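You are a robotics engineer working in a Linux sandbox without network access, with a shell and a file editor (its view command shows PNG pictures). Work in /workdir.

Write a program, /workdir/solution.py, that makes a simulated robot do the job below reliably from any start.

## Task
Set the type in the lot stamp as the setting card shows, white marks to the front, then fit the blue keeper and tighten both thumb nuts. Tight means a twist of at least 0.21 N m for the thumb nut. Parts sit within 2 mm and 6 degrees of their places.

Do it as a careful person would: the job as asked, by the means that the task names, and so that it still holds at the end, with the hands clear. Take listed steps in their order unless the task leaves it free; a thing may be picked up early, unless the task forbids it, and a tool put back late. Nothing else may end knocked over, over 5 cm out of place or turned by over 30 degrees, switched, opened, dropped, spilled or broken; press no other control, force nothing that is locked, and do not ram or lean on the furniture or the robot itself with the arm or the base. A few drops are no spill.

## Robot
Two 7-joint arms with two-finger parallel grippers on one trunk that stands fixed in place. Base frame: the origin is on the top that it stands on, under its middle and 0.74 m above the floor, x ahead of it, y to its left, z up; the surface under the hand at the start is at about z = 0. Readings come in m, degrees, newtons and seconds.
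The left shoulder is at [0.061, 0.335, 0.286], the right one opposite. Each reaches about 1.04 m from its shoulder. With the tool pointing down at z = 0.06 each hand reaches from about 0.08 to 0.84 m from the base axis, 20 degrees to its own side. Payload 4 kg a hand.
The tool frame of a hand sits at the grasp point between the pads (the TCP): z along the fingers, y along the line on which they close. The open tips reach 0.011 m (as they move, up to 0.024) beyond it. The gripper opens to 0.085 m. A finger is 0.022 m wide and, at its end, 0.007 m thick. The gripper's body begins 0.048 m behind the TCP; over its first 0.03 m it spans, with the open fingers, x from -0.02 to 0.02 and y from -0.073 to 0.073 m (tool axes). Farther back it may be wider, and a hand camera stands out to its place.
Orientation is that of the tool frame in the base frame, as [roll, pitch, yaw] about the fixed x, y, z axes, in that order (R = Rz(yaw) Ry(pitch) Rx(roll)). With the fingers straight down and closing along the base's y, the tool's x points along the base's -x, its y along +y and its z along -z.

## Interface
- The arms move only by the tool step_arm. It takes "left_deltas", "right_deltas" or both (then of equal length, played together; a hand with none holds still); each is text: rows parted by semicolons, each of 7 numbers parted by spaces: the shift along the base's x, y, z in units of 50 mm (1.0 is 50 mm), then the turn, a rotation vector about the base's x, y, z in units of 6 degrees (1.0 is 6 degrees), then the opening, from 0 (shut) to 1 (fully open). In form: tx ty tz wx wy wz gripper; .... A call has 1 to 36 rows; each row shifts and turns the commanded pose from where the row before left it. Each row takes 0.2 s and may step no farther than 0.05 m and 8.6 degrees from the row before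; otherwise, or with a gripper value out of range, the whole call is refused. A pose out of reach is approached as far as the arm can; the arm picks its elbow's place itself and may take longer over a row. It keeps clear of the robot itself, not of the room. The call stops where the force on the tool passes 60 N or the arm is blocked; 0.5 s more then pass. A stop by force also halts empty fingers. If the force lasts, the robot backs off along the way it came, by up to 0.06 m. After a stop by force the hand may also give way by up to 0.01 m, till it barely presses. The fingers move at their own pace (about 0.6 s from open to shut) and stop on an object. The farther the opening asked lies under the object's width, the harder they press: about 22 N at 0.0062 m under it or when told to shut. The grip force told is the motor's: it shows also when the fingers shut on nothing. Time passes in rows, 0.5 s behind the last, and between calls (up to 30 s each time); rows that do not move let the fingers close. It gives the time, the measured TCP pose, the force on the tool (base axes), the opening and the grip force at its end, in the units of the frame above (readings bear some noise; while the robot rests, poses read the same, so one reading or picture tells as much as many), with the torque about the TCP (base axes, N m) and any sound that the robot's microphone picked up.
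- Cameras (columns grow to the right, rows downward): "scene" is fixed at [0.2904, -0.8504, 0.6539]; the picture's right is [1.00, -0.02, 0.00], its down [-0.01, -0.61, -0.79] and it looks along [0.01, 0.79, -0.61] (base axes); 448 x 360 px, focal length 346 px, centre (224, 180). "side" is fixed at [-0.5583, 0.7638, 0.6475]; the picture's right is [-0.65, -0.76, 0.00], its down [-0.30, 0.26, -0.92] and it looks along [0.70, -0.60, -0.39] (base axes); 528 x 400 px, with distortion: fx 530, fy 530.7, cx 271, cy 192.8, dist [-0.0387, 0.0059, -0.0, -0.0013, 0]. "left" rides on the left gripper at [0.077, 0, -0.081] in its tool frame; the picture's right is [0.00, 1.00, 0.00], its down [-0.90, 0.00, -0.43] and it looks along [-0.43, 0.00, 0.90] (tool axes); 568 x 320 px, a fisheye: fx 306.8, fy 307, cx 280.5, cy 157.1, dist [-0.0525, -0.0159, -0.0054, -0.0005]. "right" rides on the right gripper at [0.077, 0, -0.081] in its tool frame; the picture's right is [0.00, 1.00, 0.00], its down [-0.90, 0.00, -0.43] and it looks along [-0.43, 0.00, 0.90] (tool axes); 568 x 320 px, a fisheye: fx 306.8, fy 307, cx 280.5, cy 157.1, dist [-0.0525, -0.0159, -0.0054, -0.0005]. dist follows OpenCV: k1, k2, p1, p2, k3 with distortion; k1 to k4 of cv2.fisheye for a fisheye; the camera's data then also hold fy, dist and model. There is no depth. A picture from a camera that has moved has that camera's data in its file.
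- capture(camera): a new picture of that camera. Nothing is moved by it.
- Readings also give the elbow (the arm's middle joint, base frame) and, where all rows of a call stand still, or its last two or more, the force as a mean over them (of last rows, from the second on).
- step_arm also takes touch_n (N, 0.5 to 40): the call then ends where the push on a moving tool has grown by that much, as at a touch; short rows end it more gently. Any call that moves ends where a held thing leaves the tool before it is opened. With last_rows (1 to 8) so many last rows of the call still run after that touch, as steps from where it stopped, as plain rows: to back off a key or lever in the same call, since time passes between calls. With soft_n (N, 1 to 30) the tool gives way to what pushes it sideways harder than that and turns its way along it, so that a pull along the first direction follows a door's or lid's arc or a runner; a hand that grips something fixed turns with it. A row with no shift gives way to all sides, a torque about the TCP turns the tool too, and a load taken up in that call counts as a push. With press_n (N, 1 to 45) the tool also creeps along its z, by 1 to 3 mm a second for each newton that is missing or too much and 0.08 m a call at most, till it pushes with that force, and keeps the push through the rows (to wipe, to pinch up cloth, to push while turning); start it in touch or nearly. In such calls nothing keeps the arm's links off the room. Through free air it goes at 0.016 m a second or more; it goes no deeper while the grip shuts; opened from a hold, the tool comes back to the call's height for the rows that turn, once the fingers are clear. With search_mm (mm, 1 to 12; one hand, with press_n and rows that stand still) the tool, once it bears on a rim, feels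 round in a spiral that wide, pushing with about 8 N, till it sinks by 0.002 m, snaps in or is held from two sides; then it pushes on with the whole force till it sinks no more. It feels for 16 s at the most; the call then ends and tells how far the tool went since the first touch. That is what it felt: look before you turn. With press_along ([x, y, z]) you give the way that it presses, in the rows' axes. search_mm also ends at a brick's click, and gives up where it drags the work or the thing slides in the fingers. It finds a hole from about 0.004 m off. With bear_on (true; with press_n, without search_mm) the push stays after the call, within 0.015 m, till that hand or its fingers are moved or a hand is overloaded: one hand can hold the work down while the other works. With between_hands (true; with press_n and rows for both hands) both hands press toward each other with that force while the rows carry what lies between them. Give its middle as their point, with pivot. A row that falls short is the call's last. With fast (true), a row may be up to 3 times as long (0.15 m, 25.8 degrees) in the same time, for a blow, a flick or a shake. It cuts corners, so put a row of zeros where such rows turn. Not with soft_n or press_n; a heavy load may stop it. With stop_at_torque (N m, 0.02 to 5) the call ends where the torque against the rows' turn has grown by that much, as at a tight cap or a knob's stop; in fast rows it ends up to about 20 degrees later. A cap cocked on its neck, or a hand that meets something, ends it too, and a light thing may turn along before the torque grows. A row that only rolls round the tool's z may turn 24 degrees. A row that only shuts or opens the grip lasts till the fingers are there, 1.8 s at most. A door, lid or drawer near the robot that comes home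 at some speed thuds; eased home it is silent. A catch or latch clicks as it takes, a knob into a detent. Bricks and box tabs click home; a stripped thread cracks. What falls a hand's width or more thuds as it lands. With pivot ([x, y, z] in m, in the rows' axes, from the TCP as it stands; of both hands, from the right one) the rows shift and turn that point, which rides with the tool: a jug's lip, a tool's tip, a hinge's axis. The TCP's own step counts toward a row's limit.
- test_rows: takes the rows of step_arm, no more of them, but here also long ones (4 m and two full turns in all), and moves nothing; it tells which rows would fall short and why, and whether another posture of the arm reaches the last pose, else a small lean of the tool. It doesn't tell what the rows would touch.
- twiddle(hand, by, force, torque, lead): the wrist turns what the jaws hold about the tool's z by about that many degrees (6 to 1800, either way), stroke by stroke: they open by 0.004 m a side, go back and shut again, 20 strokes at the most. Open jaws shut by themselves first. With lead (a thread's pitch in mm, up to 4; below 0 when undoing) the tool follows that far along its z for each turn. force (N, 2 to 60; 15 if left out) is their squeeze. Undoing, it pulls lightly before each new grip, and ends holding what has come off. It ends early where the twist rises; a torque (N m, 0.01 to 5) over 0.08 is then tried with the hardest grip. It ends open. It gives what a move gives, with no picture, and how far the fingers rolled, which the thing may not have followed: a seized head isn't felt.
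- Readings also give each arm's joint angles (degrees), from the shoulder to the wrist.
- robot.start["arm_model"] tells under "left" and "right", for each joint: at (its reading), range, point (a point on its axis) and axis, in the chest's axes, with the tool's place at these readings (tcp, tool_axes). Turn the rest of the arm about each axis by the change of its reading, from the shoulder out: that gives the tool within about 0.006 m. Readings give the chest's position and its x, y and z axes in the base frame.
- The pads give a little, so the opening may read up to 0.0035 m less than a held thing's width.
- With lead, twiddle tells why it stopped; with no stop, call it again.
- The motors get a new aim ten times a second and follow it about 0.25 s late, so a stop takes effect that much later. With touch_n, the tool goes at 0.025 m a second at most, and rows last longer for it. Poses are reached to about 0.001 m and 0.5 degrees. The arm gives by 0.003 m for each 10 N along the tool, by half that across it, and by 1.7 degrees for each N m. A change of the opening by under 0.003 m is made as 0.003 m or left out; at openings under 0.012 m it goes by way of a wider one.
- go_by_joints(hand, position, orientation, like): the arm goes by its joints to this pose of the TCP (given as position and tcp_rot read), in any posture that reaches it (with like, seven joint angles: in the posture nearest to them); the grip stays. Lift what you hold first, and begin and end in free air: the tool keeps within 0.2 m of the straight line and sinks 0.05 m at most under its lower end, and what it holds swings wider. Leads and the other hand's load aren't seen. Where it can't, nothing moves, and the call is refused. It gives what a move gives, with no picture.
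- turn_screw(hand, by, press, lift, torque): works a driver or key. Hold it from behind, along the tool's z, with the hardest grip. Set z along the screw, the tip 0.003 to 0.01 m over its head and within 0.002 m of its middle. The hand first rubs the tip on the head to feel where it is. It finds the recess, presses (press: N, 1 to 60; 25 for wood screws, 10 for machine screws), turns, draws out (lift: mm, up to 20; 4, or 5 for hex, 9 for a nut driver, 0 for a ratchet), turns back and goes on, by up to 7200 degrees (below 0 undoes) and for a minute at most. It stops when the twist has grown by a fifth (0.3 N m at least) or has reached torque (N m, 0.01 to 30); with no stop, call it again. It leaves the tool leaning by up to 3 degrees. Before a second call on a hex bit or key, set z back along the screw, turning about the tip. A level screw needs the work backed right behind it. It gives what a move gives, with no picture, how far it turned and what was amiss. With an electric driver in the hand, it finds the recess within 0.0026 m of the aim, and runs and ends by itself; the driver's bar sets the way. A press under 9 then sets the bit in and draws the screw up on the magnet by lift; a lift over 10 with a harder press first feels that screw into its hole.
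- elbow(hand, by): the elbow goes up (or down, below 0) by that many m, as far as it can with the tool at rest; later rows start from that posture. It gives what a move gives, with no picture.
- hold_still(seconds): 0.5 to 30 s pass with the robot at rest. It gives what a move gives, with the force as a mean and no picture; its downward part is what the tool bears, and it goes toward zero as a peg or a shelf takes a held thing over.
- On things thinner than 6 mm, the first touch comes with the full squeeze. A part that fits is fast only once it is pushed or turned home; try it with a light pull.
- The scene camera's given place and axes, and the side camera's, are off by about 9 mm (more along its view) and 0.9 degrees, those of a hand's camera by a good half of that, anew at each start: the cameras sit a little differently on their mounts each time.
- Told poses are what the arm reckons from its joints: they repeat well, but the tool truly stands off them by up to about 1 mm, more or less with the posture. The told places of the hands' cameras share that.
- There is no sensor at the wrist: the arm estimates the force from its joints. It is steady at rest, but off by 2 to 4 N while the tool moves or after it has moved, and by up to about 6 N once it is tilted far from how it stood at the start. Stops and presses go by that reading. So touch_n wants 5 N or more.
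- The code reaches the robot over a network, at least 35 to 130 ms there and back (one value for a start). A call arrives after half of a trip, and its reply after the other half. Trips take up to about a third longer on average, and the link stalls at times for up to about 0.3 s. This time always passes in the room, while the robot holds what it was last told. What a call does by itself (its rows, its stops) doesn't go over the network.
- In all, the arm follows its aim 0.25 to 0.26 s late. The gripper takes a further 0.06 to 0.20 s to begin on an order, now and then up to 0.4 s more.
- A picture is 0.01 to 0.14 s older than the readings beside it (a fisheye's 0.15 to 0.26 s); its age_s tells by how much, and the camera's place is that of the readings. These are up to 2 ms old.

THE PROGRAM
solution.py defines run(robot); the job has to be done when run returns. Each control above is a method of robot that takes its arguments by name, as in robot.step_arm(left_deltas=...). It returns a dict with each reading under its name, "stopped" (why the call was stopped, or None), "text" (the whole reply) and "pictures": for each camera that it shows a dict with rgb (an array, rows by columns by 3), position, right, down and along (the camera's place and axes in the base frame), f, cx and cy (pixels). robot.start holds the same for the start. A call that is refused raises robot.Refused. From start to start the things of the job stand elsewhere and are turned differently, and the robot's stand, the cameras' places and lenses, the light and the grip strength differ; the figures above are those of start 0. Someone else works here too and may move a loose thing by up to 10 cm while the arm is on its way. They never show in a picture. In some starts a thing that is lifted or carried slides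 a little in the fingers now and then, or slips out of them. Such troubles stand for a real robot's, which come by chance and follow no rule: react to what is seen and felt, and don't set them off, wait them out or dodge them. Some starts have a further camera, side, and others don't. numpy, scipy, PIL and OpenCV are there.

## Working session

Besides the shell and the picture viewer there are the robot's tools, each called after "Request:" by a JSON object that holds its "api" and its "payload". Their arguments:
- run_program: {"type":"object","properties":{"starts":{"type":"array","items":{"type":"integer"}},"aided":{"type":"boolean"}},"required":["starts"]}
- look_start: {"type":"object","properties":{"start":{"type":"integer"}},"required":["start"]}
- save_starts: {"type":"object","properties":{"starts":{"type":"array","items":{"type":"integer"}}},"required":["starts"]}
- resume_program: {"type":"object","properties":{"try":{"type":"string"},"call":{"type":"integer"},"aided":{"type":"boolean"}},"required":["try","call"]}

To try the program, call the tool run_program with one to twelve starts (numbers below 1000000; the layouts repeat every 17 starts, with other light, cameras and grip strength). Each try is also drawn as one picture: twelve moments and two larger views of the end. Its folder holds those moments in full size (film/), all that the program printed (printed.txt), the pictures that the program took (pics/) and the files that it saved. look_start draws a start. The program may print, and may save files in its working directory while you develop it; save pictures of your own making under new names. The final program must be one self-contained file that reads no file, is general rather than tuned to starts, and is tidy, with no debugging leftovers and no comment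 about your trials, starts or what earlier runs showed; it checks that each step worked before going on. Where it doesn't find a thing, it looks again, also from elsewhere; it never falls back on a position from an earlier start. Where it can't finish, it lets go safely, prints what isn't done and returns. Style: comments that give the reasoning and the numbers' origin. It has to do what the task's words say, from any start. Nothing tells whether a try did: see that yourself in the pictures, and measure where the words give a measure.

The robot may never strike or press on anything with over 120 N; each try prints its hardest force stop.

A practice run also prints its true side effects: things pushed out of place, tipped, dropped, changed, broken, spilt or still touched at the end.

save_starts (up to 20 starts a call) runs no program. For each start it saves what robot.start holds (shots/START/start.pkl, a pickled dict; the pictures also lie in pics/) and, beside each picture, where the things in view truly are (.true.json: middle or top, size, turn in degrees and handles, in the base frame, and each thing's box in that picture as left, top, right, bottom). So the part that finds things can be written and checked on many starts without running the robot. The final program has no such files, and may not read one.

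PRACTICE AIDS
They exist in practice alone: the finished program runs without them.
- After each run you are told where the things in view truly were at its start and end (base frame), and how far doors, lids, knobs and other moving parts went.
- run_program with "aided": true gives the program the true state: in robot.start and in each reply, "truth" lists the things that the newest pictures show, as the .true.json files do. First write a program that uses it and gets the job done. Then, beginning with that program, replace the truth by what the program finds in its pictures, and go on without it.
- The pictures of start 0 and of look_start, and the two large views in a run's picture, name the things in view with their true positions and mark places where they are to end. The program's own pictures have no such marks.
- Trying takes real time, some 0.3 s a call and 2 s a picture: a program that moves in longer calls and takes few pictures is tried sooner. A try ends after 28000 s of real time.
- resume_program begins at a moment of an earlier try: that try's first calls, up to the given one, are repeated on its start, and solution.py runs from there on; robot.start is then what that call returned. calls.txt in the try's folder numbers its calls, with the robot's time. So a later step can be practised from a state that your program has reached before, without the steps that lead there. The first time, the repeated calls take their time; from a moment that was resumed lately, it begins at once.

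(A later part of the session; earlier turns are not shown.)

```bash
cd /workdir && cat src/30*.py src/40*.py
```

```text
# --------------------------------------------------------------------------
# One arm: kinematics, routes and moves
# --------------------------------------------------------------------------

JOINT_MARGIN = 4.0      # degrees that a planned way keeps from every joint's end
LOW, HIGH = 0.125, 0.36  # TCP heights: a held part clears the studs; the hand clears the card
CROSSING_GAP = 0.015    # what the hand and its load keep from everything while crossing


def pointing_down(position, like):
    """The tool at position, fingers straight down and closing the same way as in like."""
    yaw = np.degrees(np.arctan2(like[1, 1], like[0, 1])) + 90
    return flat(*position[:2], yaw, position[2]) @ DOWN


class Arm:
    def __init__(self, room, name):
        self.room, self.name = room, name
        start = room.robot.start
        model = start["arm_model"][name]
        chest = pose(start["chest position"], np.array(start["chest axes"]).T)
        self.zero = np.radians(model["at"])
        self.limits = np.radians(model["range"])
        # Near a straight wrist, joints 5 and 7 flip round and end at their stops.
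        self.limits[5, 0] = np.radians(8)
        self.pivots = carry(chest, model["point"])
        self.axes = np.array(model["axis"]) @ chest[:3, :3].T
        self.axes /= norm(self.axes, axis=1, keepdims=True)
        self.rest_tool = chest @ pose(model["tcp"], np.array(model["tool_axes"]).T)
        self.foot = self.pivots[0] * (1, 1, 0)

        self.mount = inverse(self.tool) @ camera_pose(start["pictures"][name])
        self.mount_error = np.eye(4)
        self.mount_doubt = 0.008    # how far the fingers may be from their place in a picture
        self.aim = self.tool        # the commanded pose
        self.fixes = 1              # how many readings that is a mean of
        self.grip = FULL_OPENING    # the opening last asked for
        self.load = None            # the part that it holds,
        self.hold = None            # that part's frame in the tool's,
        self.load_width = None      # the opening when it was gripped,
        self.load_origin = None     # and its frame then
        self.way_back = []          # from where it has stepped aside to
        self.dead_ends = []         # poses that it has tried for in vain
        self.calibrated = False     # whether its camera's true place has been found

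    def reading(self, what):
        return self.room.readings[f"{self.name}_{what}"]

    @property
    def tool(self):
        angles = Rotation.from_euler("xyz", self.reading("tcp_rot"), degrees=True)
        return pose(self.reading("position"), angles.as_matrix())

    @property
    def joints(self):
        return np.radians(self.reading("joint angles"))

    @property
    def opening(self):
        return self.reading("grip_width")

    # ---- kinematics

    def forward(self, joints):
        """The tool's pose, the Jacobian and the joints' places."""
        frame, pivots, axes = np.eye(4), [], []
        for pivot, axis, angle in zip(self.pivots, self.axes, joints - self.zero):
            pivots.append(frame[:3, :3] @ pivot + frame[:3, 3])
            axes.append(frame[:3, :3] @ axis)
            rotation = rotation_of(axis * angle)
            frame = frame @ pose(pivot - rotation @ pivot, rotation)
        tool, pivots, axes = frame @ self.rest_tool, np.array(pivots), np.array(axes)
        return tool, np.vstack([np.cross(axes, tool[:3, 3] - pivots).T, axes.T]), pivots

    def follow(self, joints, path):
        """Joint angles along a path. The arm's controller takes the least joint motion for
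        each step, and so does this; None if it loses the path."""
        trace, start = [], self.forward(joints)[0]
        for end in path:
            for goal in between(start, end, 0.05, 15):
                for _ in range(6):
                    tool, jacobian, _ = self.forward(joints)
                    error = np.concatenate(difference(tool, goal))
                    if norm(error) < 0.001:
                        break
                    joints = joints + jacobian.T @ np.linalg.solve(
                        jacobian @ jacobian.T + 1e-4 * np.eye(6), error)
                else:
                    return None
                trace.append(joints)
            start = end
        return np.array(trace)

    def margin(self, trace):
        """The least room, in degrees, that any joint has along a trace."""
        if trace is None:
            return -np.inf
        links = np.array([self.forward(joints)[2][2:6] for joints in trace[::-3]])
        # 0.06 m: the links' radius and a little.
        if min((wall.distance(links).min() for wall in self.room.walls), default=1) < 0.06:
            return -np.inf
        # The wrist may bend either way. The elbow's stretched end leaves the arm stiff and
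        # slow, so it counts half.
        trace = np.where(np.arange(7) == 5, np.abs(trace), trace)
        low, high = trace - self.limits[:, 0], self.limits[:, 1] - trace
        low[:, 3] /= 2
        return np.degrees(min(low.min(), high.min()))

    def posture(self, path):
        """Joint angles for a path's first pose from which the arm can follow the rest,
        elbow up if that will do; None if there are none."""
        wrist = carry(path[0], (0, 0, -0.31))
        shoulder = self.pivots[1]
        # The wrist's centre is 0.31 m behind the TCP; the links are 0.42 and 0.31 m long.
        for goal in path:
            if not 0.24 < norm(carry(goal, (0, 0, -0.31)) - shoulder) < 0.735:
                return None
        bearing = np.arctan2(*(wrist - shoulder)[1::-1])
        best, best_margin = None, JOINT_MARGIN
        for swivel in (0, -35, 35, -70, 70):
            seed = np.radians([0, 30, swivel, 90, 0, 60, 0.0])
            place = self.forward(seed)[2][5] - shoulder
            seed[0] = (bearing - np.arctan2(place[1], place[0])) * self.axes[0, 2]
            # Roll the hand first, so that the other joints need not help with that.
            tool = self.forward(seed)[0]
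            seed[6] = difference(tool, path[0])[1] @ self.forward(seed)[1][3:, 6]
            trace = self.follow(seed, path[:1])
            if trace is None:
                continue
            joints = (trace[-1] + np.pi) % (2 * np.pi) - np.pi
            margin = self.margin(self.follow(joints, path))
            if margin > best_margin:
                best, best_margin = joints, margin
            if best_margin > 10:
                break
        return best

    # ---- routes

    def clearance(self, poses, opening=None, ignore=(), loaded=True):
        """The least distance between the hand, at these poses, and the room's things."""
        points = hand_points(round(self.opening if opening is None else opening, 3))
        if self.load is not None and loaded:
            points = np.vstack([points, carry(self.hold, self.load.shape.points[::3])])
        return self.room.clearance(np.array([carry(p, points) for p in poses]), ignore)

    def crossings(self, start, end):
        """Ways from one raised pose to another: turning either way round, on an arc about the
        arm's foot (which keeps the reach even) or straight, tilted or held upright."""
        closing = [np.degrees(np.arctan2(p[1, 1], p[0, 1])) for p in (start, end)]
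        short = (closing[1] - closing[0] + 180) % 360 - 180
        upright = [pointing_down(p[:3, 3], p) for p in (start, end)]
        for (first, last), arc, yaw in itertools.product(
                ((start, end), upright), (True, False), (short, short - np.copysign(360, short))):
            move, spin = difference(first, pose(last[:3, 3], turn(Z, -yaw)[:3, :3] @ last[:3, :3]))
            a, b = (complex(*(p[:2, 3] - self.foot[:2])) for p in (first, last))
            count = int(max(norm(move) / 0.04, abs(yaw) / 20, np.degrees(norm(spin)) / 15)) + 1
            way = [first]
            for share in np.arange(1, count + 1) / count:
                step = advance(first, move * share, spin * share)
                step[:3, :3] = turn(Z, yaw * share)[:3, :3] @ step[:3, :3]
                if arc:
                    spot = (abs(a) + (abs(b) - abs(a)) * share) * np.exp(
                        1j * (np.angle(a) + np.angle(b / a) * share))
                    step[:2, 3] = self.foot[:2] + (spot.real, spot.imag)
                way.append(step)
            yield [start, *way, end]

    def route(self, target, onward, margin=JOINT_MARGIN):
        """A way up, across and down to target, from which the onward poses can follow."""
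        here, tested = self.tool, 0
        for height in (LOW, 0.16, 0.22, HIGH):
            up, over = (at_height(p, max(height, p[2, 3])) for p in (here, target))
            # Next to the trunk the way's ends are themselves closer than the usual gap.
            gap = np.clip(self.clearance([up, over]) - 0.002, 0.003, CROSSING_GAP)
            for way in self.crossings(up, over):
                if self.clearance(way) < gap:
                    continue
                trace = self.follow(self.joints, way + [target, *onward])
                # The first steps only leave the place where the arm already is.
                if trace is None or self.margin(trace[min(3, len(trace) - 1):]) < margin:
                    continue
                if self.passes(way + [target, *onward]):
                    return way + [target]
                tested += 1
                if tested == 5:
                    return None
        return None

    def passes(self, path):
        """Whether the robot itself finds the whole path in reach and clear of its own parts."""
        ends = path[:1] + path[1:-6][::len(path) // 26 + 1] + path[1:][-6:]
        return "fall short" not in self.room.ask("test_rows", **self.text(self.steps(ends)))["text"]

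    def travel(self, target, onward=()):
        """Go to target over the things on the bench, by way of a new posture if need be."""
        self.claim(target[:3, 3])
        way = self.route(target, onward)
        for remedy in (self.come_back, self.lift_elbow, lambda: self.new_posture(target, onward)):
            if way is None and remedy():
                way = self.route(target, onward)
        if way is None:
            self.dead_ends.append([target, *onward][-1])
            raise Trouble(f"the {self.name} arm finds no way to {target[:3, 3].round(3)}")
        self.way_back = []
        self.go(way, stride=0.025 if self.load else 0.045)

    def claim(self, *spots):
        """Have the other arm leave room for this one to go to these spots."""
        self.room.worker = self
        for other in self.room.arms:
            if other is not self:
                other.make_way(self, [self.tool[:3, 3], *spots])

    def lift_elbow(self):
        """The elbow drifts sideways from move to move; tells whether it had to be set up."""
        raised, swivel = np.degrees(self.joints[1:3])
        # With the upper arm near upright there is no telling which way is up for the elbow.
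        if raised < 20 or not 25 < abs(swivel) < 120:
            return False
        self.call("elbow", by=0.3)
        return True

    def come_back(self):
        """Retrace the way by which the arm stepped aside; tells whether there was one."""
        way, self.way_back = self.way_back, []
        if way:
            self.claim(*(step[:3, 3] for step in way[::3]))
            self.go(way, stride=0.045, strict=False)
        return bool(way)

    def new_posture(self, target, onward):
        """Take up the posture that suits target; tells whether that could be done. It is only
        done high over the middle of the bench, where the wide swing meets nothing."""
        way = carry(self.room.chase.frame, (0, -0.12, 0)) - self.foot
        hub = self.foot + 0.42 * way / norm(way) + HIGH * Z
        joints = self.posture([target, *onward])
        way = next(self.crossings(at_height(target, LOW), pointing_down(hub, target)))
        trace = None if joints is None else self.follow(joints, way)
        if trace is None:
            return False
        # The last joint only rolls the hand. Asked for a roll near its stop, the robot would
        # choose a posture of its own.
        like = np.r_[trace[-1, :6], np.clip(trace[-1, 6], -2.5, 2.5)]
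        if self.margin(like[None]) < JOINT_MARGIN:
            return False
        self.claim(hub, target[:3, 3])
        ways = (self.route(pointing_down(hub, turn(Z, change) @ self.tool), (), margin)
                for margin in (JOINT_MARGIN, -15) for change in (0, 45, -45, 90, -90, 180))
        way = next(filter(None, ways), None)
        if way is None:
            return False
        self.go(way, stride=0.03, strict=False)
        if norm(self.tool[:3, 3] - hub) > 0.08:
            return False
        angles = Rotation.from_matrix(self.forward(like)[0][:3, :3]).as_euler("xyz", degrees=True)
        try:
            return not self.call("go_by_joints", position=hub.tolist(), orientation=angles.tolist(),
                                 like=np.degrees(like).tolist())["stopped"]
        except Trouble:
            return False

    def make_way(self, worker, spots):
        """Swing aside, high up, if the other arm needs room to reach these spots."""
        spots = [*spots, *carry(self.room.chase.frame, [(x, 0, 0) for x in STUDS])]
        lane = np.vstack([np.linspace(worker.foot, spot, 12) for spot in spots])[:, :2]

        def gap(place):
            # Each hand reaches out up to 0.11 m with its camera; 0.34 m leaves plenty.
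            return min(norm(lane - place[:2], axis=1).min(), 0.34)

        here = self.tool
        if gap(here[:3, 3]) > 0.28 and here[2, 3] > LOW:
            return
        bearing = np.degrees(np.arctan2(*(here[:3, 3] - self.foot)[1::-1]))
        # At 0.4 m the upper arm stays off the upright, where joints 1 and 3 trade places.
        places = [(carry(flat(*self.foot[:2], angle), (radius, 0, HIGH)), angle - bearing, radius)
                  for angle in range(-120, 121, 15) for radius in (0.4, 0.28)]
        places.sort(key=lambda place: (-gap(place[0]), -place[2], abs(place[1])))
        for place, swing, _ in places:
            if gap(place) < gap(here[:3, 3]) + 0.03 and here[2, 3] > HIGH - 0.05:
                return
            for change in (swing, swing + 90, swing - 90):
                target = pointing_down(place, turn(Z, change) @ here)
                way = self.clearance([target]) > 0.03 and self.route(target, ())
                if way:
                    self.way_back = way[-2::-1] + self.way_back
                    self.go(way, stride=0.045)
                    return

    # ---- moves

    def steps(self, poses):
        return [np.concatenate(difference(a, b)) for a, b in zip([self.aim, *poses], poses)]

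    def text(self, steps):
        """Steps (shift, rotation vector) as the argument that step_arm takes."""
        rows = [[*step[:3] / 0.05, *np.degrees(step[3:]) / 6, self.grip / FULL_OPENING]
                for step in steps]
        return {f"{self.name}_deltas": ";".join(" ".join(f"{v:.5f}" for v in r) for r in rows)}

    def call(self, control, **arguments):
        """One of the robot's own routines; where it leaves the commanded pose is not told."""
        reply = self.room.ask(control, hand=self.name, **arguments)
        self.aim, self.fixes = self.tool, 1
        return reply

    def play(self, steps, **options):
        """Send steps; gives the reason if the robot stopped them.

        Rows count from the commanded pose, round which the joints stick and slip by 0.3 mm.
        So that pose is kept by dead reckoning and as a running mean over the readings."""
        for first in range(0, len(steps), 36):
            batch = steps[first:first + 36]
            stopped = self.room.ask("step_arm", **self.text(batch), **options)["stopped"]
            for step in batch:
                self.aim = advance(self.aim, step[:3], step[3:])
            move, spin = difference(self.aim, self.tool)
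            if stopped or norm(move) > 0.0015 or norm(spin) > 0.02:
                self.fixes = 0
            if np.any(batch) or not self.fixes:
                self.fixes = min(self.fixes + 1, 5)
                self.aim = advance(self.aim, move / self.fixes, spin / self.fixes)
            if stopped and self.load and "left the tool" in stopped:
                raise Trouble(f"the {self.load.name} has slipped out of the fingers")
            if stopped:
                return stopped
        return None

    def line(self, path, stride, swing=8):
        """Steps along straight lines through the poses of path."""
        return self.steps([step for start, end in zip([self.aim, *path], path)
                           for step in between(start, end, stride, swing)])

    def go(self, path, stride=0.02, strict=True):
        """Through the poses of path, in free air."""
        # A reading taken under load is off by the arm's give, and so is the move after it.
        for way in (path, path[-1:]):
            stopped = self.play(self.line(way, stride))
            move, spin = difference(self.tool, path[-1])
            if stopped or norm(move) < 0.002 and norm(spin) < 0.03:
                break
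        if stopped or strict and (norm(move) > 0.004 or norm(spin) > 0.04):
            raise Trouble(f"the {self.name} arm did not arrive: {stopped or 'it fell short'}")

    def feel(self, path, force, stride=0.002):
        """Through the poses of path till the push has grown by force; tells whether it did.
        The stop comes 0.25 s late, which at 2 mm a row adds another 8 N."""
        return self.play(self.line(path, stride, 2), touch_n=force) is not None

        self.grip = opening
        self.play([np.zeros(6)] * 3)

    def look(self):
        """A picture at rest: the fisheye's are up to 0.26 s old."""
        self.room.ask("hold_still", seconds=0.6)
        picture = self.room.ask("capture", camera=self.name)["pictures"][self.name]
        return View(picture, self, self.opening)


# --------------------------------------------------------------------------
# What is known of the bench
# --------------------------------------------------------------------------

class Room:
    def __init__(self, robot):
        self.robot, self.readings = robot, dict(robot.start)
        self.walls = []         # tall things that the arm's links must miss too
        self.things = []        # the parts on the bench
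        self.chase = None
        self.fitted = {}        # the parts that are in the stamp, with their frames in its frame
        self.overview = []      # pictures from high up
        self.worker = None      # the arm that moved last
        self.arms = [Arm(self, "left"), Arm(self, "right")]
        # As the hand cameras show it: a plate on a pedestal, a mast that leans back from
        # that, and the columns that the arms stand on.
        self.trunk = Thing(Shape(
            [((-0.12, -0.03, 0.088), (0.075, 0.03, 0.109)),
             ((-0.3, -0.025, 0.1), (0.03, 0.025, 0.8))],
            [(0, 0, 0.049, 0, 0.09)] + [(*arm.foot[:2], 0.052, 0, 0.29) for arm in self.arms]),
            np.eye(4))

    def ask(self, control, **arguments):
        """Call the robot and keep its newest readings."""
        try:
            reply = getattr(self.robot, control)(**arguments)
        except self.robot.Refused as refusal:
            raise Trouble(f"{control} was refused: {refusal}") from None
        self.readings.update(reply)
        return reply

    @property
    def hands(self):
        """The arms that can be used, the one at work first."""
        arms = [arm for arm in self.arms if arm.calibrated] or self.arms
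        return sorted(arms, key=lambda arm: arm is not self.worker)

    def forget(self, part):
        self.things = [thing for thing in self.things if thing is not part]

    def note(self, part, frame):
        """The part is at rest there."""
        self.forget(part)
        part.frame = frame
        self.things.append(part)

    def chase_looks(self, frame):
        """The chase's outline, its finer edges and what hides them, if it is at frame.
        Once the row is full its pockets mislead, and once the keeper is on, that is what shows."""
        inside = [Thing(part.shape, frame @ local) for part, local in self.fitted.items()
                  if part.shape is not KEEPER]
        if len(self.fitted) > len(POCKETS):
            return COVERED_CHASE, COVERED_CHASE, inside
        return CHASE_OUTLINE, CHASE if len(inside) < len(POCKETS) else FULL_CHASE, inside

    def move_chase(self, frame):
        """The chase stands loose, and what is fitted goes with it."""
        self.chase.frame = frame
        for part, local in self.fitted.items():
            part.frame = frame @ local

    @property
    def obstacles(self):
        return [self.trunk, *self.walls, *self.things]

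    def around(self, part):
        """The things that are near enough to hide some of a part."""
        return [thing for thing in self.obstacles
                if thing is not part and thing.distance(part.middle) < 0.15]

    def clearance(self, points, ignore=()):
        """The least distance of the points from the bench and what stands on it."""
        points = points.reshape(-1, 3)
        # The bench is level and flat, so a millimetre and a half over it is as good as five.
        lowest = points[:, 2].min()
        least = lowest + 0.0036 if lowest > 0.0014 else 0.0
        least = min(least, self.trunk.distance(points).min() - 0.012)
        for wall in self.walls:
            least = min(least, wall.distance(points).min() - 0.003)
        low = points[points[:, 2] < STUD_TOP + 0.04]
        for thing in self.things:
            near = low[norm(low[:, :2] - thing.middle[:2], axis=1) < thing.shape.radius + 0.04]
            if len(near) and thing not in ignore:
                least = min(least, thing.distance(near).min())
        return least
```

```bash
cd /workdir && cat src/50*.py src/60*.py
```

```text
# --------------------------------------------------------------------------
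# Looking round
# --------------------------------------------------------------------------

FRONT, LEFT, RIGHT, BACK = -90, 180, 0, 90      # sides of the chase, as yaws in its frame
# From 0.44 m a picture takes in about 1 m along the bench and 0.4 m across it. The first
# four of these points (chase's frame) cover the bench; the rest see behind things.
STATIONS = [(0, 0.12), (-0.25, -0.08), (0, -0.2), (0.3, -0.08),
            (0.35, 0.12), (-0.35, 0.12), (0.4, -0.25), (-0.4, -0.25)]
WALL = 0.33     # the bench's back wall is 0.36 m behind the chase's middle


def observe(room, point, distance, sides=(FRONT, RIGHT, LEFT, BACK), tilts=(20, 5), arms=None):
    """A picture of a point from that far off, with the camera on the first of these sides
    of the hand that an arm can manage; None if none can."""
    for arm in arms or room.hands:
        for side, tilt in itertools.product(sides, tilts):
            attitude = turn(Z, heading(room.chase.frame) + side) @ DOWN @ turn(Y, tilt)
            # Aim 6 degrees off the picture's middle, away from the fingers.
            camera = attitude @ arm.mount @ turn(X, 6)
            tool = shift(*(point - camera[:3, 3] - distance * camera[:3, 2])) @ attitude
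            if (tool[2, 3] < LOW - 0.02 or arm.clearance([tool], FULL_OPENING) < CROSSING_GAP
                    or arm.posture([tool]) is None):
                continue
            try:
                arm.grip = arm.grip if arm.load else FULL_OPENING
                arm.travel(tool)
            except Trouble:
                continue
            return arm.look()
    return None


def look_down(room, point, sides=(FRONT, RIGHT, LEFT, BACK)):
    view = observe(room, point * (1, 1, 0), 0.44, sides)
    room.overview += [view] if view else []


def search(room, what, finder, stations=STATIONS[4:] + STATIONS):
    """What finder makes of the overview; while that is nothing, add to the overview."""
    for index, station in enumerate([*stations, None]):
        found = finder(room.overview) if room.overview else None
        if found:
            return found
        if station is not None:
            sides = (FRONT, RIGHT, LEFT, BACK) if index < 4 else (RIGHT, LEFT, BACK, FRONT)
            look_down(room, carry(room.chase.frame, (*station, 0)), sides)
    raise Trouble(f"cannot find {what}")


def find_chase(room):
    """Till the chase is found nothing is known of the room, so the hands look from over
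    their own places: raised, then tilted and turned about the wrist."""
    for arm in room.arms:
        arm.go([at_height(arm.tool, max(HIGH, arm.tool[2, 3]))], stride=0.04, strict=False)
    views = {arm: [] for arm in room.arms}
    for step in (np.eye(4), turn(Y, 25), turn(Y, -25) @ turn(Z, 60), turn(Z, -120)):
        for arm in room.arms:
            arm.go([arm.tool @ shift(z=-0.31) @ step @ shift(z=0.31)], stride=0.04, strict=False)
            views[arm].append(arm.look())
            # The whole chase gives a contrast over 0.8, parts of the card up to 0.6.
            for contrast, frame in find_bars(views[arm], GREY, (0.280, 0.056), CHASE_TOP)[:1]:
                if contrast > 0.75:
                    # Its front is the side that faces the robot.
                    frame = frame @ turn(Z, 180 * (frame[:3, 1] @ frame[:3, 3] < 0))
                    room.chase = Thing(CHASE, frame, "chase")
                    room.things.append(room.chase)
                    return
    raise Trouble("cannot find the chase")


def find_card(room):
    """By the strip of paper along its lower edge, which has the mat in front of it."""
    yaws = [heading(room.chase.frame) + change for change in range(-30, 31, 2)]

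    def finder(views):
        bars = find_bars(views, GREY, (0.420, 0.024), 0.006, yaws, open_back=True)
        return [frame for contrast, frame in bars if contrast > 0.78]

    frame = search(room, "the setting card", finder)[0] @ shift(y=-0.012) @ CARD_STANCE
    frame, _ = fit(CARD, frame, room.overview, loose(0.01, 0.01, 0.01, 1, 1, 1), (6, 4, 2))
    return Thing(CARD, frame, "card")


def chase_guesses(room, views):
    """Where the chase was thought to be and, if the views show its top, where that is."""
    if len(room.fitted) > len(POCKETS):
        bars = find_bars(views, BLUE, (0.276, KEEPER_WIDTH), KEEPER_TOP)
    else:
        bars = find_bars(views, GREY, (0.280, 0.056), CHASE_TOP)
    frames = [frame for contrast, frame in bars[:1] if contrast > 0.6 - 0.3 * bool(room.fitted)]
    return [room.chase.frame] + [aligned(frame, room.chase.frame) for frame in frames]


def aligned(frame, other):
    """The frame of a thing that looks the same from both ends, turned the way of another."""
    return frame @ turn(Z, 180 * (frame[:3, 0] @ other[:3, 0] < 0))


def calibrate_camera(room, arm):
    """From views of the empty chase. An arm whose camera cannot be made to fit is not used."""
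    views = [view for view in room.overview if view.arm is arm]
    for near in (0.22, 0.25):
        # Only views from far apart tell a turn of the camera from a turn of the chase.
        for side, x, distance in ((LEFT, 0, near + 0.04), (FRONT, -0.1, near), (FRONT, 0.1, near),
                                  (RIGHT, 0, near)):
            point = carry(room.chase.frame, (x, 0, CHASE_TOP))
            looks = (observe(room, point, distance + more, (side,), (0, 15), [arm])
                     for more in (0, 0.08))
            views += itertools.islice(filter(None, looks), 1)
        if len(views) < 3:
            continue
        frame, support = calibrate(arm, chase_guesses(room, views)[-1], views)
        if support > 0.75:
            room.move_chase(frame)
            arm.calibrated, arm.mount_doubt = True, 0.0012
            return
        arm.mount_error = np.eye(4)


def read_card(room, card):
    """The sign for each pocket, from the card's row "from the front"; None for a spacer."""
    middle = carry(card.frame, (0, FRONT_ROW + 0.04, 0))
    for distance, tilts in ((0.30, (-15, 0)), (0.36, (0, 15)), (0.42, (-10, 15))):
        view = observe(room, middle, distance, (FRONT,), tilts)
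        if view is None:
            continue
        frame, support = fit(CARD, card.frame, [view], loose(0.01, 0.01, 0.01, 2, 2, 2),
                             (8, 5, 3, 1.5))
        ends = [(x, FRONT_ROW + y, 0) for x in CELLS for y in (-0.018, 0.018)]
        if support > 0.7 and view.sees(carry(frame, ends)).all():
            card.frame = frame
            return [card_glyph(view, frame @ shift(x, FRONT_ROW)) for x in CELLS]
    raise Trouble("cannot read the setting card")


def find_holders(room):
    """Add the wooden holders that the overview shows and that are not yet known."""
    holders = []
    for contrast, frame in find_bars(room.overview, WOOD, (0.206, 0.040), HOLDER_TOP):
        known = any(thing.shape is HOLDER and apart(thing.frame, frame) < 0.05
                    for thing in room.things)
        # A holder with its type gives over 0.65, a wooden bench's edge about 0.4.
        if contrast > 0.55 and not known:
            frame, _ = fit(HOLDER, aligned(frame, room.chase.frame), room.overview,
                           loose(0.005, 0.005, yaw=2), (4, 2, 1.5))
            holders.append(Thing(HOLDER, frame, "holder"))
    room.things += holders
    return holders


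def confirm(room, part, view, reaches=(6, 4, 2.5, 1.5), spread=loose(0.003, 0.003, yaw=4)):
    """Fit a resting part anew, in a view from close by; tells whether it is still there."""
    others = room.around(part)
    frame, support = fit(part.shape, part.frame, [view], spread, reaches, others,
                         pose(part.middle))
    # Half the edges of type are black on black; the keeper's nearly all show.
    if support < (0.65 if part.shape is KEEPER else 0.4):
        return False
    if likeness(part, frame, [view], others) < 0.5:
        return False
    part.frame = frame
    return True


def find_front(room, piece, views):
    """Turn the frame of a standing piece of type the way that its white mark shows. While the
    views show neither its front nor its back, more are added."""
    front = heading(inverse(room.chase.frame) @ piece.frame) + FRONT
    for side in (front, front + 180, None):
        evidence = marking(piece.frame, views, room.around(piece))
        piece.tumbled = abs(evidence) < 0.05
        if not piece.tumbled:
            piece.frame = piece.frame @ turn(Z, 180 * (evidence < 0))
            return
        if side is not None:
            view = observe(room, piece.middle, 0.2, (side, side + 40, side - 40), (-25, -12, 0))
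            views += [view] if view and confirm(room, piece, view) else []


def type_in(room, holder):
    """The pieces that stand in a holder, each with the pictures that show it."""
    point = carry(holder.frame, (0, 0, 0.035))
    # A slanting view from the front shows the marks, a steep one the faces.
    looks = [observe(room, point, 0.19, (FRONT,), (-25, -12)),
             observe(room, point, 0.21, (FRONT, RIGHT, LEFT), (12, 0))]
    views = list(filter(None, looks)) or list(room.overview)
    pieces = []
    for x in HOLDER_SEATS:
        frame = holder.frame @ shift(x, 0, HOLDER_FLOOR)
        core = carry(frame, [(a, b, 0.032) for a in (-0.003, 0.003) for b in (-0.003, 0.003)])
        if np.mean([view.paint(core, view.shows(GREY)) for view in views]) > 0:
            frame, _ = fit(TYPE, frame, views, loose(0.002, 0.002, yaw=2), others=[holder])
            pieces.append(Thing(TYPE, frame, "piece of type"))
    room.things += pieces
    for piece in pieces:
        find_front(room, piece, views)
    return [(piece, views) for piece in pieces]


def find_type(room, glyphs):
    """The piece of type for each of the signs: the best pairing over all the pieces."""
    pieces = []

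    def finder(_):
        for holder in find_holders(room):
            pieces.extend(type_in(room, holder))
        if len(pieces) < len(glyphs):
            return None
        scores = np.array([[max(resemblance(glyph, piece.frame @ turn(Z, way), views)
                                for way in (0, 180)[:1 + piece.tumbled])
                            for piece, views in pieces] for glyph in glyphs])
        signs, chosen = linear_sum_assignment(scores, maximize=True)
        if scores[signs, chosen].min() < 0.5:
            return None
        for sign, index in zip(signs, chosen):
            pieces[index][0].glyph = glyphs[sign]
        return [pieces[index][0] for index in chosen]

    return search(room, "all the type that the card asks for", finder)


def find_keeper(room):
    def finder(views):
        # Its slot shows the mat, so the whole keeper gives a contrast of only 0.67.
        for contrast, frame in find_bars(views, BLUE, (0.276, KEEPER_WIDTH), KEEPER_THICK)[:1]:
            frame, support = fit(KEEPER, frame, views, loose(0.005, 0.005, yaw=3), (4, 2, 1.5))
            if contrast > 0.5 and support > 0.5:
                return [frame]
        return None

    return search(room, "the keeper", finder)[0]


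def sightings(room, views, shape):
    """Places where the views show what may be a part of this shape that is not yet known,
    as (how clearly, pose), the clearest first."""
    if shape is KEEPER:
        return [(contrast, shift(z=0.03) @ frame)
                for contrast, frame in find_bars(views, BLUE, (0.276, KEEPER_WIDTH), 0.02)]
    points = lattice((0, 0), 0.7, 0.005, (0.012, 0.04))
    points = carry(room.chase.frame, points[(points[:, 1] < WALL) & (points[:, 1] > -0.45)])
    images = [short_things(view, appearance(view, shape, room.things)) for view in views]
    strength, found = blobs(views, images, points, [room.trunk, *room.walls]), []
    # Type gives 0.12 to 0.3 and shadows up to 0.13; brass over 0.3 and wood up to 0.2.
    while strength.max() > 0.07:
        peak = points[strength.argmax()]
        found.append((strength.max(), pose(peak)))
        strength[norm(points[:, :2] - peak[:2], axis=1) < 0.03] = 0
    return found


def study(room, shapes, place):
    """The part at a place, from close pictures of two or more sides; None if there is none."""
    point, size = place[:3, 3], shapes[0].radius
    known = [thing for thing in room.obstacles if thing.distance(point) < 0.13 + size]
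    views, part, cover, support = [], None, 0, 0
    for arm, distance, side in itertools.product(room.hands, (0.2, 0.3),
                                                 (RIGHT, FRONT, LEFT, BACK)):
        view = observe(room, point, distance + size, (side,), (0, 15, -15, 35), [arm])
        if view is None or not view.sees(point[None], [room.trunk, *room.walls]).all():
            continue
        views.append(view)
        if len(views) > 1:
            part, cover, support = recognise(shapes, place, views, known)
            if cover < 0.15 or len(views) == 4:
                break
            # Two views do for a part that is plainly flat on the bench.
            plain = abs(part.shape.span(part.frame)[0]) < 0.0005 and lean(part.frame) % 90 < 0.5
            if support > 0.72 and (plain or len(views) == 3):
                break
    return part if support > 0.55 and cover > 0.2 else None


def find_brass(room, spacers, nuts):
    """Add the brass parts that lie about, till there are so many spacers and nuts."""
    tried = []

    def finder(views):
        while True:
            brass = [thing for thing in room.things if thing.shape in (SPACER, NUT)]
            kinds = [thing.shape for thing in brass]
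            if kinds.count(SPACER) >= spacers and kinds.count(NUT) >= nuts:
                return brass
            places = [place for strength, place in sightings(room, views, NUT) if strength > 0.15
                      and all(apart(place, other) > 0.01 for other in tried)]
            if not places:
                return None
            tried.append(places[0])
            part = study(room, (SPACER, NUT), places[0])
            if part:
                part.name = "thumb nut" if part.shape is NUT else "spacer"
                room.things.append(part)

    return search(room, "the spacers and the thumb nuts", finder)


def survey(room):
    """Find everything. Gives the parts in the order of their fitting: the row, keeper, nuts."""
    find_chase(room)
    chase = room.chase.frame
    wall = Thing(Shape([((-2, WALL, 0), (2, 1, 2))]), chase, "wall")
    # Till the card is found, keep above its 0.27 m wherever it may stand.
    room.walls = [wall, Thing(Shape([((-0.45, 0.08, 0), (0.45, WALL, 0.28))]), chase)]
    main = room.worker = min(room.arms, key=lambda arm: norm(arm.foot - carry(chase, 0.05 * X)))
    for station in STATIONS[:4]:
        look_down(room, carry(chase, (*station, 0)))
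    card = find_card(room)
    room.walls = [wall, card]

    for arm in sorted(room.arms, key=lambda arm: arm is main):
        calibrate_camera(room, arm)
    if not any(arm.calibrated for arm in room.arms):
        raise Trouble("the cameras' pictures do not fit the chase")
    glyphs = read_card(room, card)
    keeper = Thing(KEEPER, find_keeper(room), "keeper")
    room.things.append(keeper)
    pieces = find_type(room, [glyph for glyph in glyphs if glyph is not None])
    brass = find_brass(room, len(glyphs) - len(pieces), len(STUDS))
    spacers, nuts = ([part for part in brass if part.shape is shape] for shape in (SPACER, NUT))
    row = [(spacers if glyph is None else pieces).pop(0) for glyph in glyphs]
    return [*row, keeper, *nuts[:len(STUDS)]]


# --------------------------------------------------------------------------
# Ways to hold a part, and the choice between them
# --------------------------------------------------------------------------

PAD_HALF = 0.011        # half a finger's width
SLACK = 0.009           # how much wider than the part the jaws come down
TIP_GAP = 0.0016        # between fingertips and bench: the tool is within 1 mm of its reading
CHANGE_OF_HANDS = 2.0   # what it costs to call in the other arm; 10 degrees of lean cost 1


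Grasp = collections.namedtuple("Grasp", "tool width")    # the tool's pose in the part's frame


def grasp_at(x, z, tilt, width):
    """The grasp with the fingertips' middle at (x, 0, z) of the part's frame. A positive tilt,
    about the closing line, raises the camera."""
    return Grasp(shift(x, 0, z) @ DOWN @ turn(Y, tilt) @ shift(z=-tip_reach(width)), width)


def kept_above(grasp, frame, level):
    """The grasp, drawn back till the fingertips' corners are above level with the part there."""
    tool = frame @ grasp.tool
    corners = [(x, y, tip_reach(grasp.width)) for x in (-PAD_HALF, PAD_HALF)
               for y in (-grasp.width / 2 - 0.012, grasp.width / 2 + 0.012)]
    short = max(level - carry(tool, corners)[:, 2].min(), 0)
    return Grasp(inverse(frame) @ drawn_back(tool, short), grasp.width)


def setting_grasps(shape):
    """Grasps with which a part can be put in its final place."""
    if shape is NUT:
        # By its upper half: with the nut home, the turning fingers pass 3 mm over the type.
        return [grasp_at(0, 0.008, 0, NUT_WIDTH)]
    if shape is KEEPER:
        return [kept_above(grasp_at(0, 0, tilt, KEEPER_WIDTH), np.eye(4), TIP_GAP)
                for tilt in (0, -10, -20)]
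    # Across the row, the camera over the pockets still empty. The fingers end 2.4 mm above
    # the chase and 2 mm short of the neighbour's shank, whose face is 10 mm from the middle.
    grasps = []
    for tilt in (0, -8, 8, -16, 16):
        x = PAD_HALF * (np.cos(np.radians(tilt)) + np.tan(np.radians(max(tilt, 0)))) - 0.008
        grasps.append(kept_above(grasp_at(x, 0, tilt, SHANK[1]), np.eye(4), 0.015))
    return grasps


def moving_grasps(shape):
    """Every grasp worth trying on a part that may lie anyhow: across it or from end to end,
    from all round, at the pads' middle or nearer their edges, with the tips more or less deep."""
    turns = [turn(Z, side) for side in range(0, 360, {NUT: 30, KEEPER: 180}.get(shape, 90))]
    turns += [turn(X, 90), turn(X, -90)] * (shape in (TYPE, SPACER))
    aside = 0.03 if shape is KEEPER else 0.006
    for axes, tilt, x, depth in itertools.product(turns, range(0, 360, 15), (0, -aside, aside),
                                                  (0.006, 0)):
        width = round(np.ptp(shape.corners @ axes[:3, 1]), 3)
        yield Grasp(pose(shape.middle) @ axes @ turn(Y, tilt) @ DOWN
                    @ shift(x, 0, depth - tip_reach(width)), width)


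def bite(shape, grasp):
    """The area, in square millimetres, over which each pad bears on the part."""
    pad = lattice((0, 0), PAD_HALF - 0.001, 0.002, [0])[:, [0, 2, 1]]
    pad += (tip_reach(grasp.width) - PAD_HALF) * Z
    return min(4 * (shape.distance(carry(grasp.tool, pad + y * Y)) < 0).sum()
               for y in (grasp.width / 2 - 0.001, 0.001 - grasp.width / 2))


def likenesses(shape):
    """The turns that leave a part looking the same."""
    if shape is TYPE:
        return [np.eye(4)]
    return [turn(Z, angle) for angle in range(0, 360, 30 if shape is NUT else 180)]


def slant(tool):
    return 180 - lean(tool)


def drawn_back(tool, height):
    """The tool raised by height, within the plane of its pads."""
    up = Z - tool[2, 1] * tool[:3, 1]
    return pose(up * height / up[2]) @ tool


def overhead(tool, least=0.04):
    """The tool drawn back to the height at which it crosses the bench."""
    return drawn_back(tool, max(LOW - tool[2, 3], least))


class Move:
    """One arm takes a part with a grasp and puts it down at goal."""

    def __init__(self, arm, part, grasp, goal, cost=0.0):
        self.arm, self.part, self.grasp, self.goal = arm, part, grasp, goal
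        self.pick, self.place = part.frame @ grasp.tool, goal @ grasp.tool
        self.cost = (cost + (slant(self.pick) + slant(self.place)) / 20
                     + CHANGE_OF_HANDS * (arm is not arm.room.worker))

    def crowding(self, tool):
        """The cost of the open hand's way down to a pose: the fingers need a millimetre of
        room and like five; the rest of the hand, whose size is less sure, likes twenty."""
        way = [drawn_back(tool, height) for height in (0, 0.01, 0.025, 0.045, 0.07)]
        gap = self.arm.clearance(way, self.grasp.width + SLACK, [self.part], loaded=False)
        if gap < 0.001:
            return np.inf
        body = self.arm.room.clearance(carry(tool, HAND_BODY), [self.part])
        return 2 * max(0, 1 - gap / 0.005) + 2 * max(0, 1 - body / 0.02)

    def strain(self, tool):
        """No cost if the arm can come down on a pose, else an endless one."""
        possible = (not any(np.allclose(end, tool, atol=0.01) for end in self.arm.dead_ends)
                    and self.arm.posture([overhead(tool), tool]) is not None)
        return 0.0 if possible else np.inf


def cheapest(moves, held=False):
    """The cheapest of the moves that has room and is in reach; None if there is none. The
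    tests are slow, so each is made only when a move's turn has come, and is then kept."""
    costs = {}
    queue = sorted((move.cost, index, 0) for index, move in enumerate(moves))
    while queue:
        cost, index, done = heapq.heappop(queue)
        move = moves[index]
        if done == 4:
            return move
        tool = move.place if done % 2 or held else move.pick
        # Room is a matter of a millimetre, reach of a centimetre.
        test, key = ((move.crowding, (move.grasp.width, *tool.round(4).flat)) if done < 2
                     else (move.strain, (move.arm, *tool.round(2).flat)))
        if key not in costs:
            costs[key] = test(tool)
        if costs[key] < np.inf:
            heapq.heappush(queue, (cost + costs[key], index, done + 1))
    return None


def direct_move(room, part, goal):
    """The easiest move that takes a part straight to its goal; None if there is none."""
    if lean(part.frame) > 10 or part.tumbled:
        return None
    return cheapest([Move(arm, part, Grasp(same @ tool, width), goal @ inverse(same))
                     for arm in room.hands for tool, width in setting_grasps(part.shape)
                     for same in likenesses(part.shape)])


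def free_spots(room, part):
    """Upright poses on the bench in front of the chase, with room for the hand all round:
    the best place, and the next best that lie well apart, each with four headings."""
    rated = []
    for x, y in itertools.product(np.arange(-0.2, 0.21, 0.04), np.arange(-0.26, -0.07, 0.02)):
        spot = levelled(room.chase.frame @ shift(x, y))
        points = carry(spot, part.shape.corners) * (1, 1, 0) + 0.004 * Z
        points = np.linspace(points, points.mean(0), 8)
        gap = min(thing.distance(points).min() for thing in room.obstacles if thing is not part)
        reach = [norm(spot[:3, 3] - arm.foot) for arm in room.arms]
        # With the tool upright an arm works best from 0.3 to 0.6 m off its foot.
        awkward = sum(max(0.3 - r, r - 0.6, 0) for r in reach)
        if gap > 0.015:
            rated.append((20 * max(0.045 - gap, 0) + 3 * awkward + apart(spot, part.frame), spot))
    spots = []
    for _, spot in sorted(rated, key=lambda entry: entry[0]):
        if all(apart(spot, other) > 0.07 for other in spots):
            spots.append(spot)
    sides = (0, 180) if part.shape is KEEPER else (0, 90, 180, 270)
    return [spot @ turn(Z, side) for spot in spots[:3] for side in sides]


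def on_bench(shape, attitude):
    """The frame of a shape that is turned like attitude and rests over the origin."""
    frame = pose(rotation=attitude[:3, :3]) @ shift(*-shape.middle)
    return shift(z=-shape.span(frame)[0]) @ frame


def detour(room, part):
    """The easiest move that puts a part on a free spot, for a better grasp from there. Camera
    and wrist keep the hand within 35 degrees one way and 65 the other, so it turns a part by a
    quarter at most: a piece that is head down or hemmed in is first laid on its side."""
    shape, spots, moves = part.shape, free_spots(room, part), []
    floor = shape.span(part.frame)[0] + TIP_GAP
    picks = [kept_above(grasp, part.frame, floor) for grasp in moving_grasps(shape)
             if slant(part.frame @ grasp.tool) < 66]
    attitudes = [(np.eye(4), 0)]
    if shape in (TYPE, SPACER) and not part.set_aside:
        attitudes += [(turn(axis, way), 5) for axis in (X, Y) for way in (90, -90)]
    for attitude, cost in attitudes:
        stance = on_bench(shape, attitude)
        for grasp in picks:
            if slant(stance @ grasp.tool) < 66:
                grasp = kept_above(grasp, stance, TIP_GAP)
                # The grasp that sets type bears on 130 square millimetres.
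                area = bite(shape, grasp)
                moves += [Move(arm, part, grasp, spot @ stance, cost + 100 / area + rank / 20)
                          for rank, spot in enumerate(spots) for arm in room.hands if area >= 60]
    return cheapest(moves)
```

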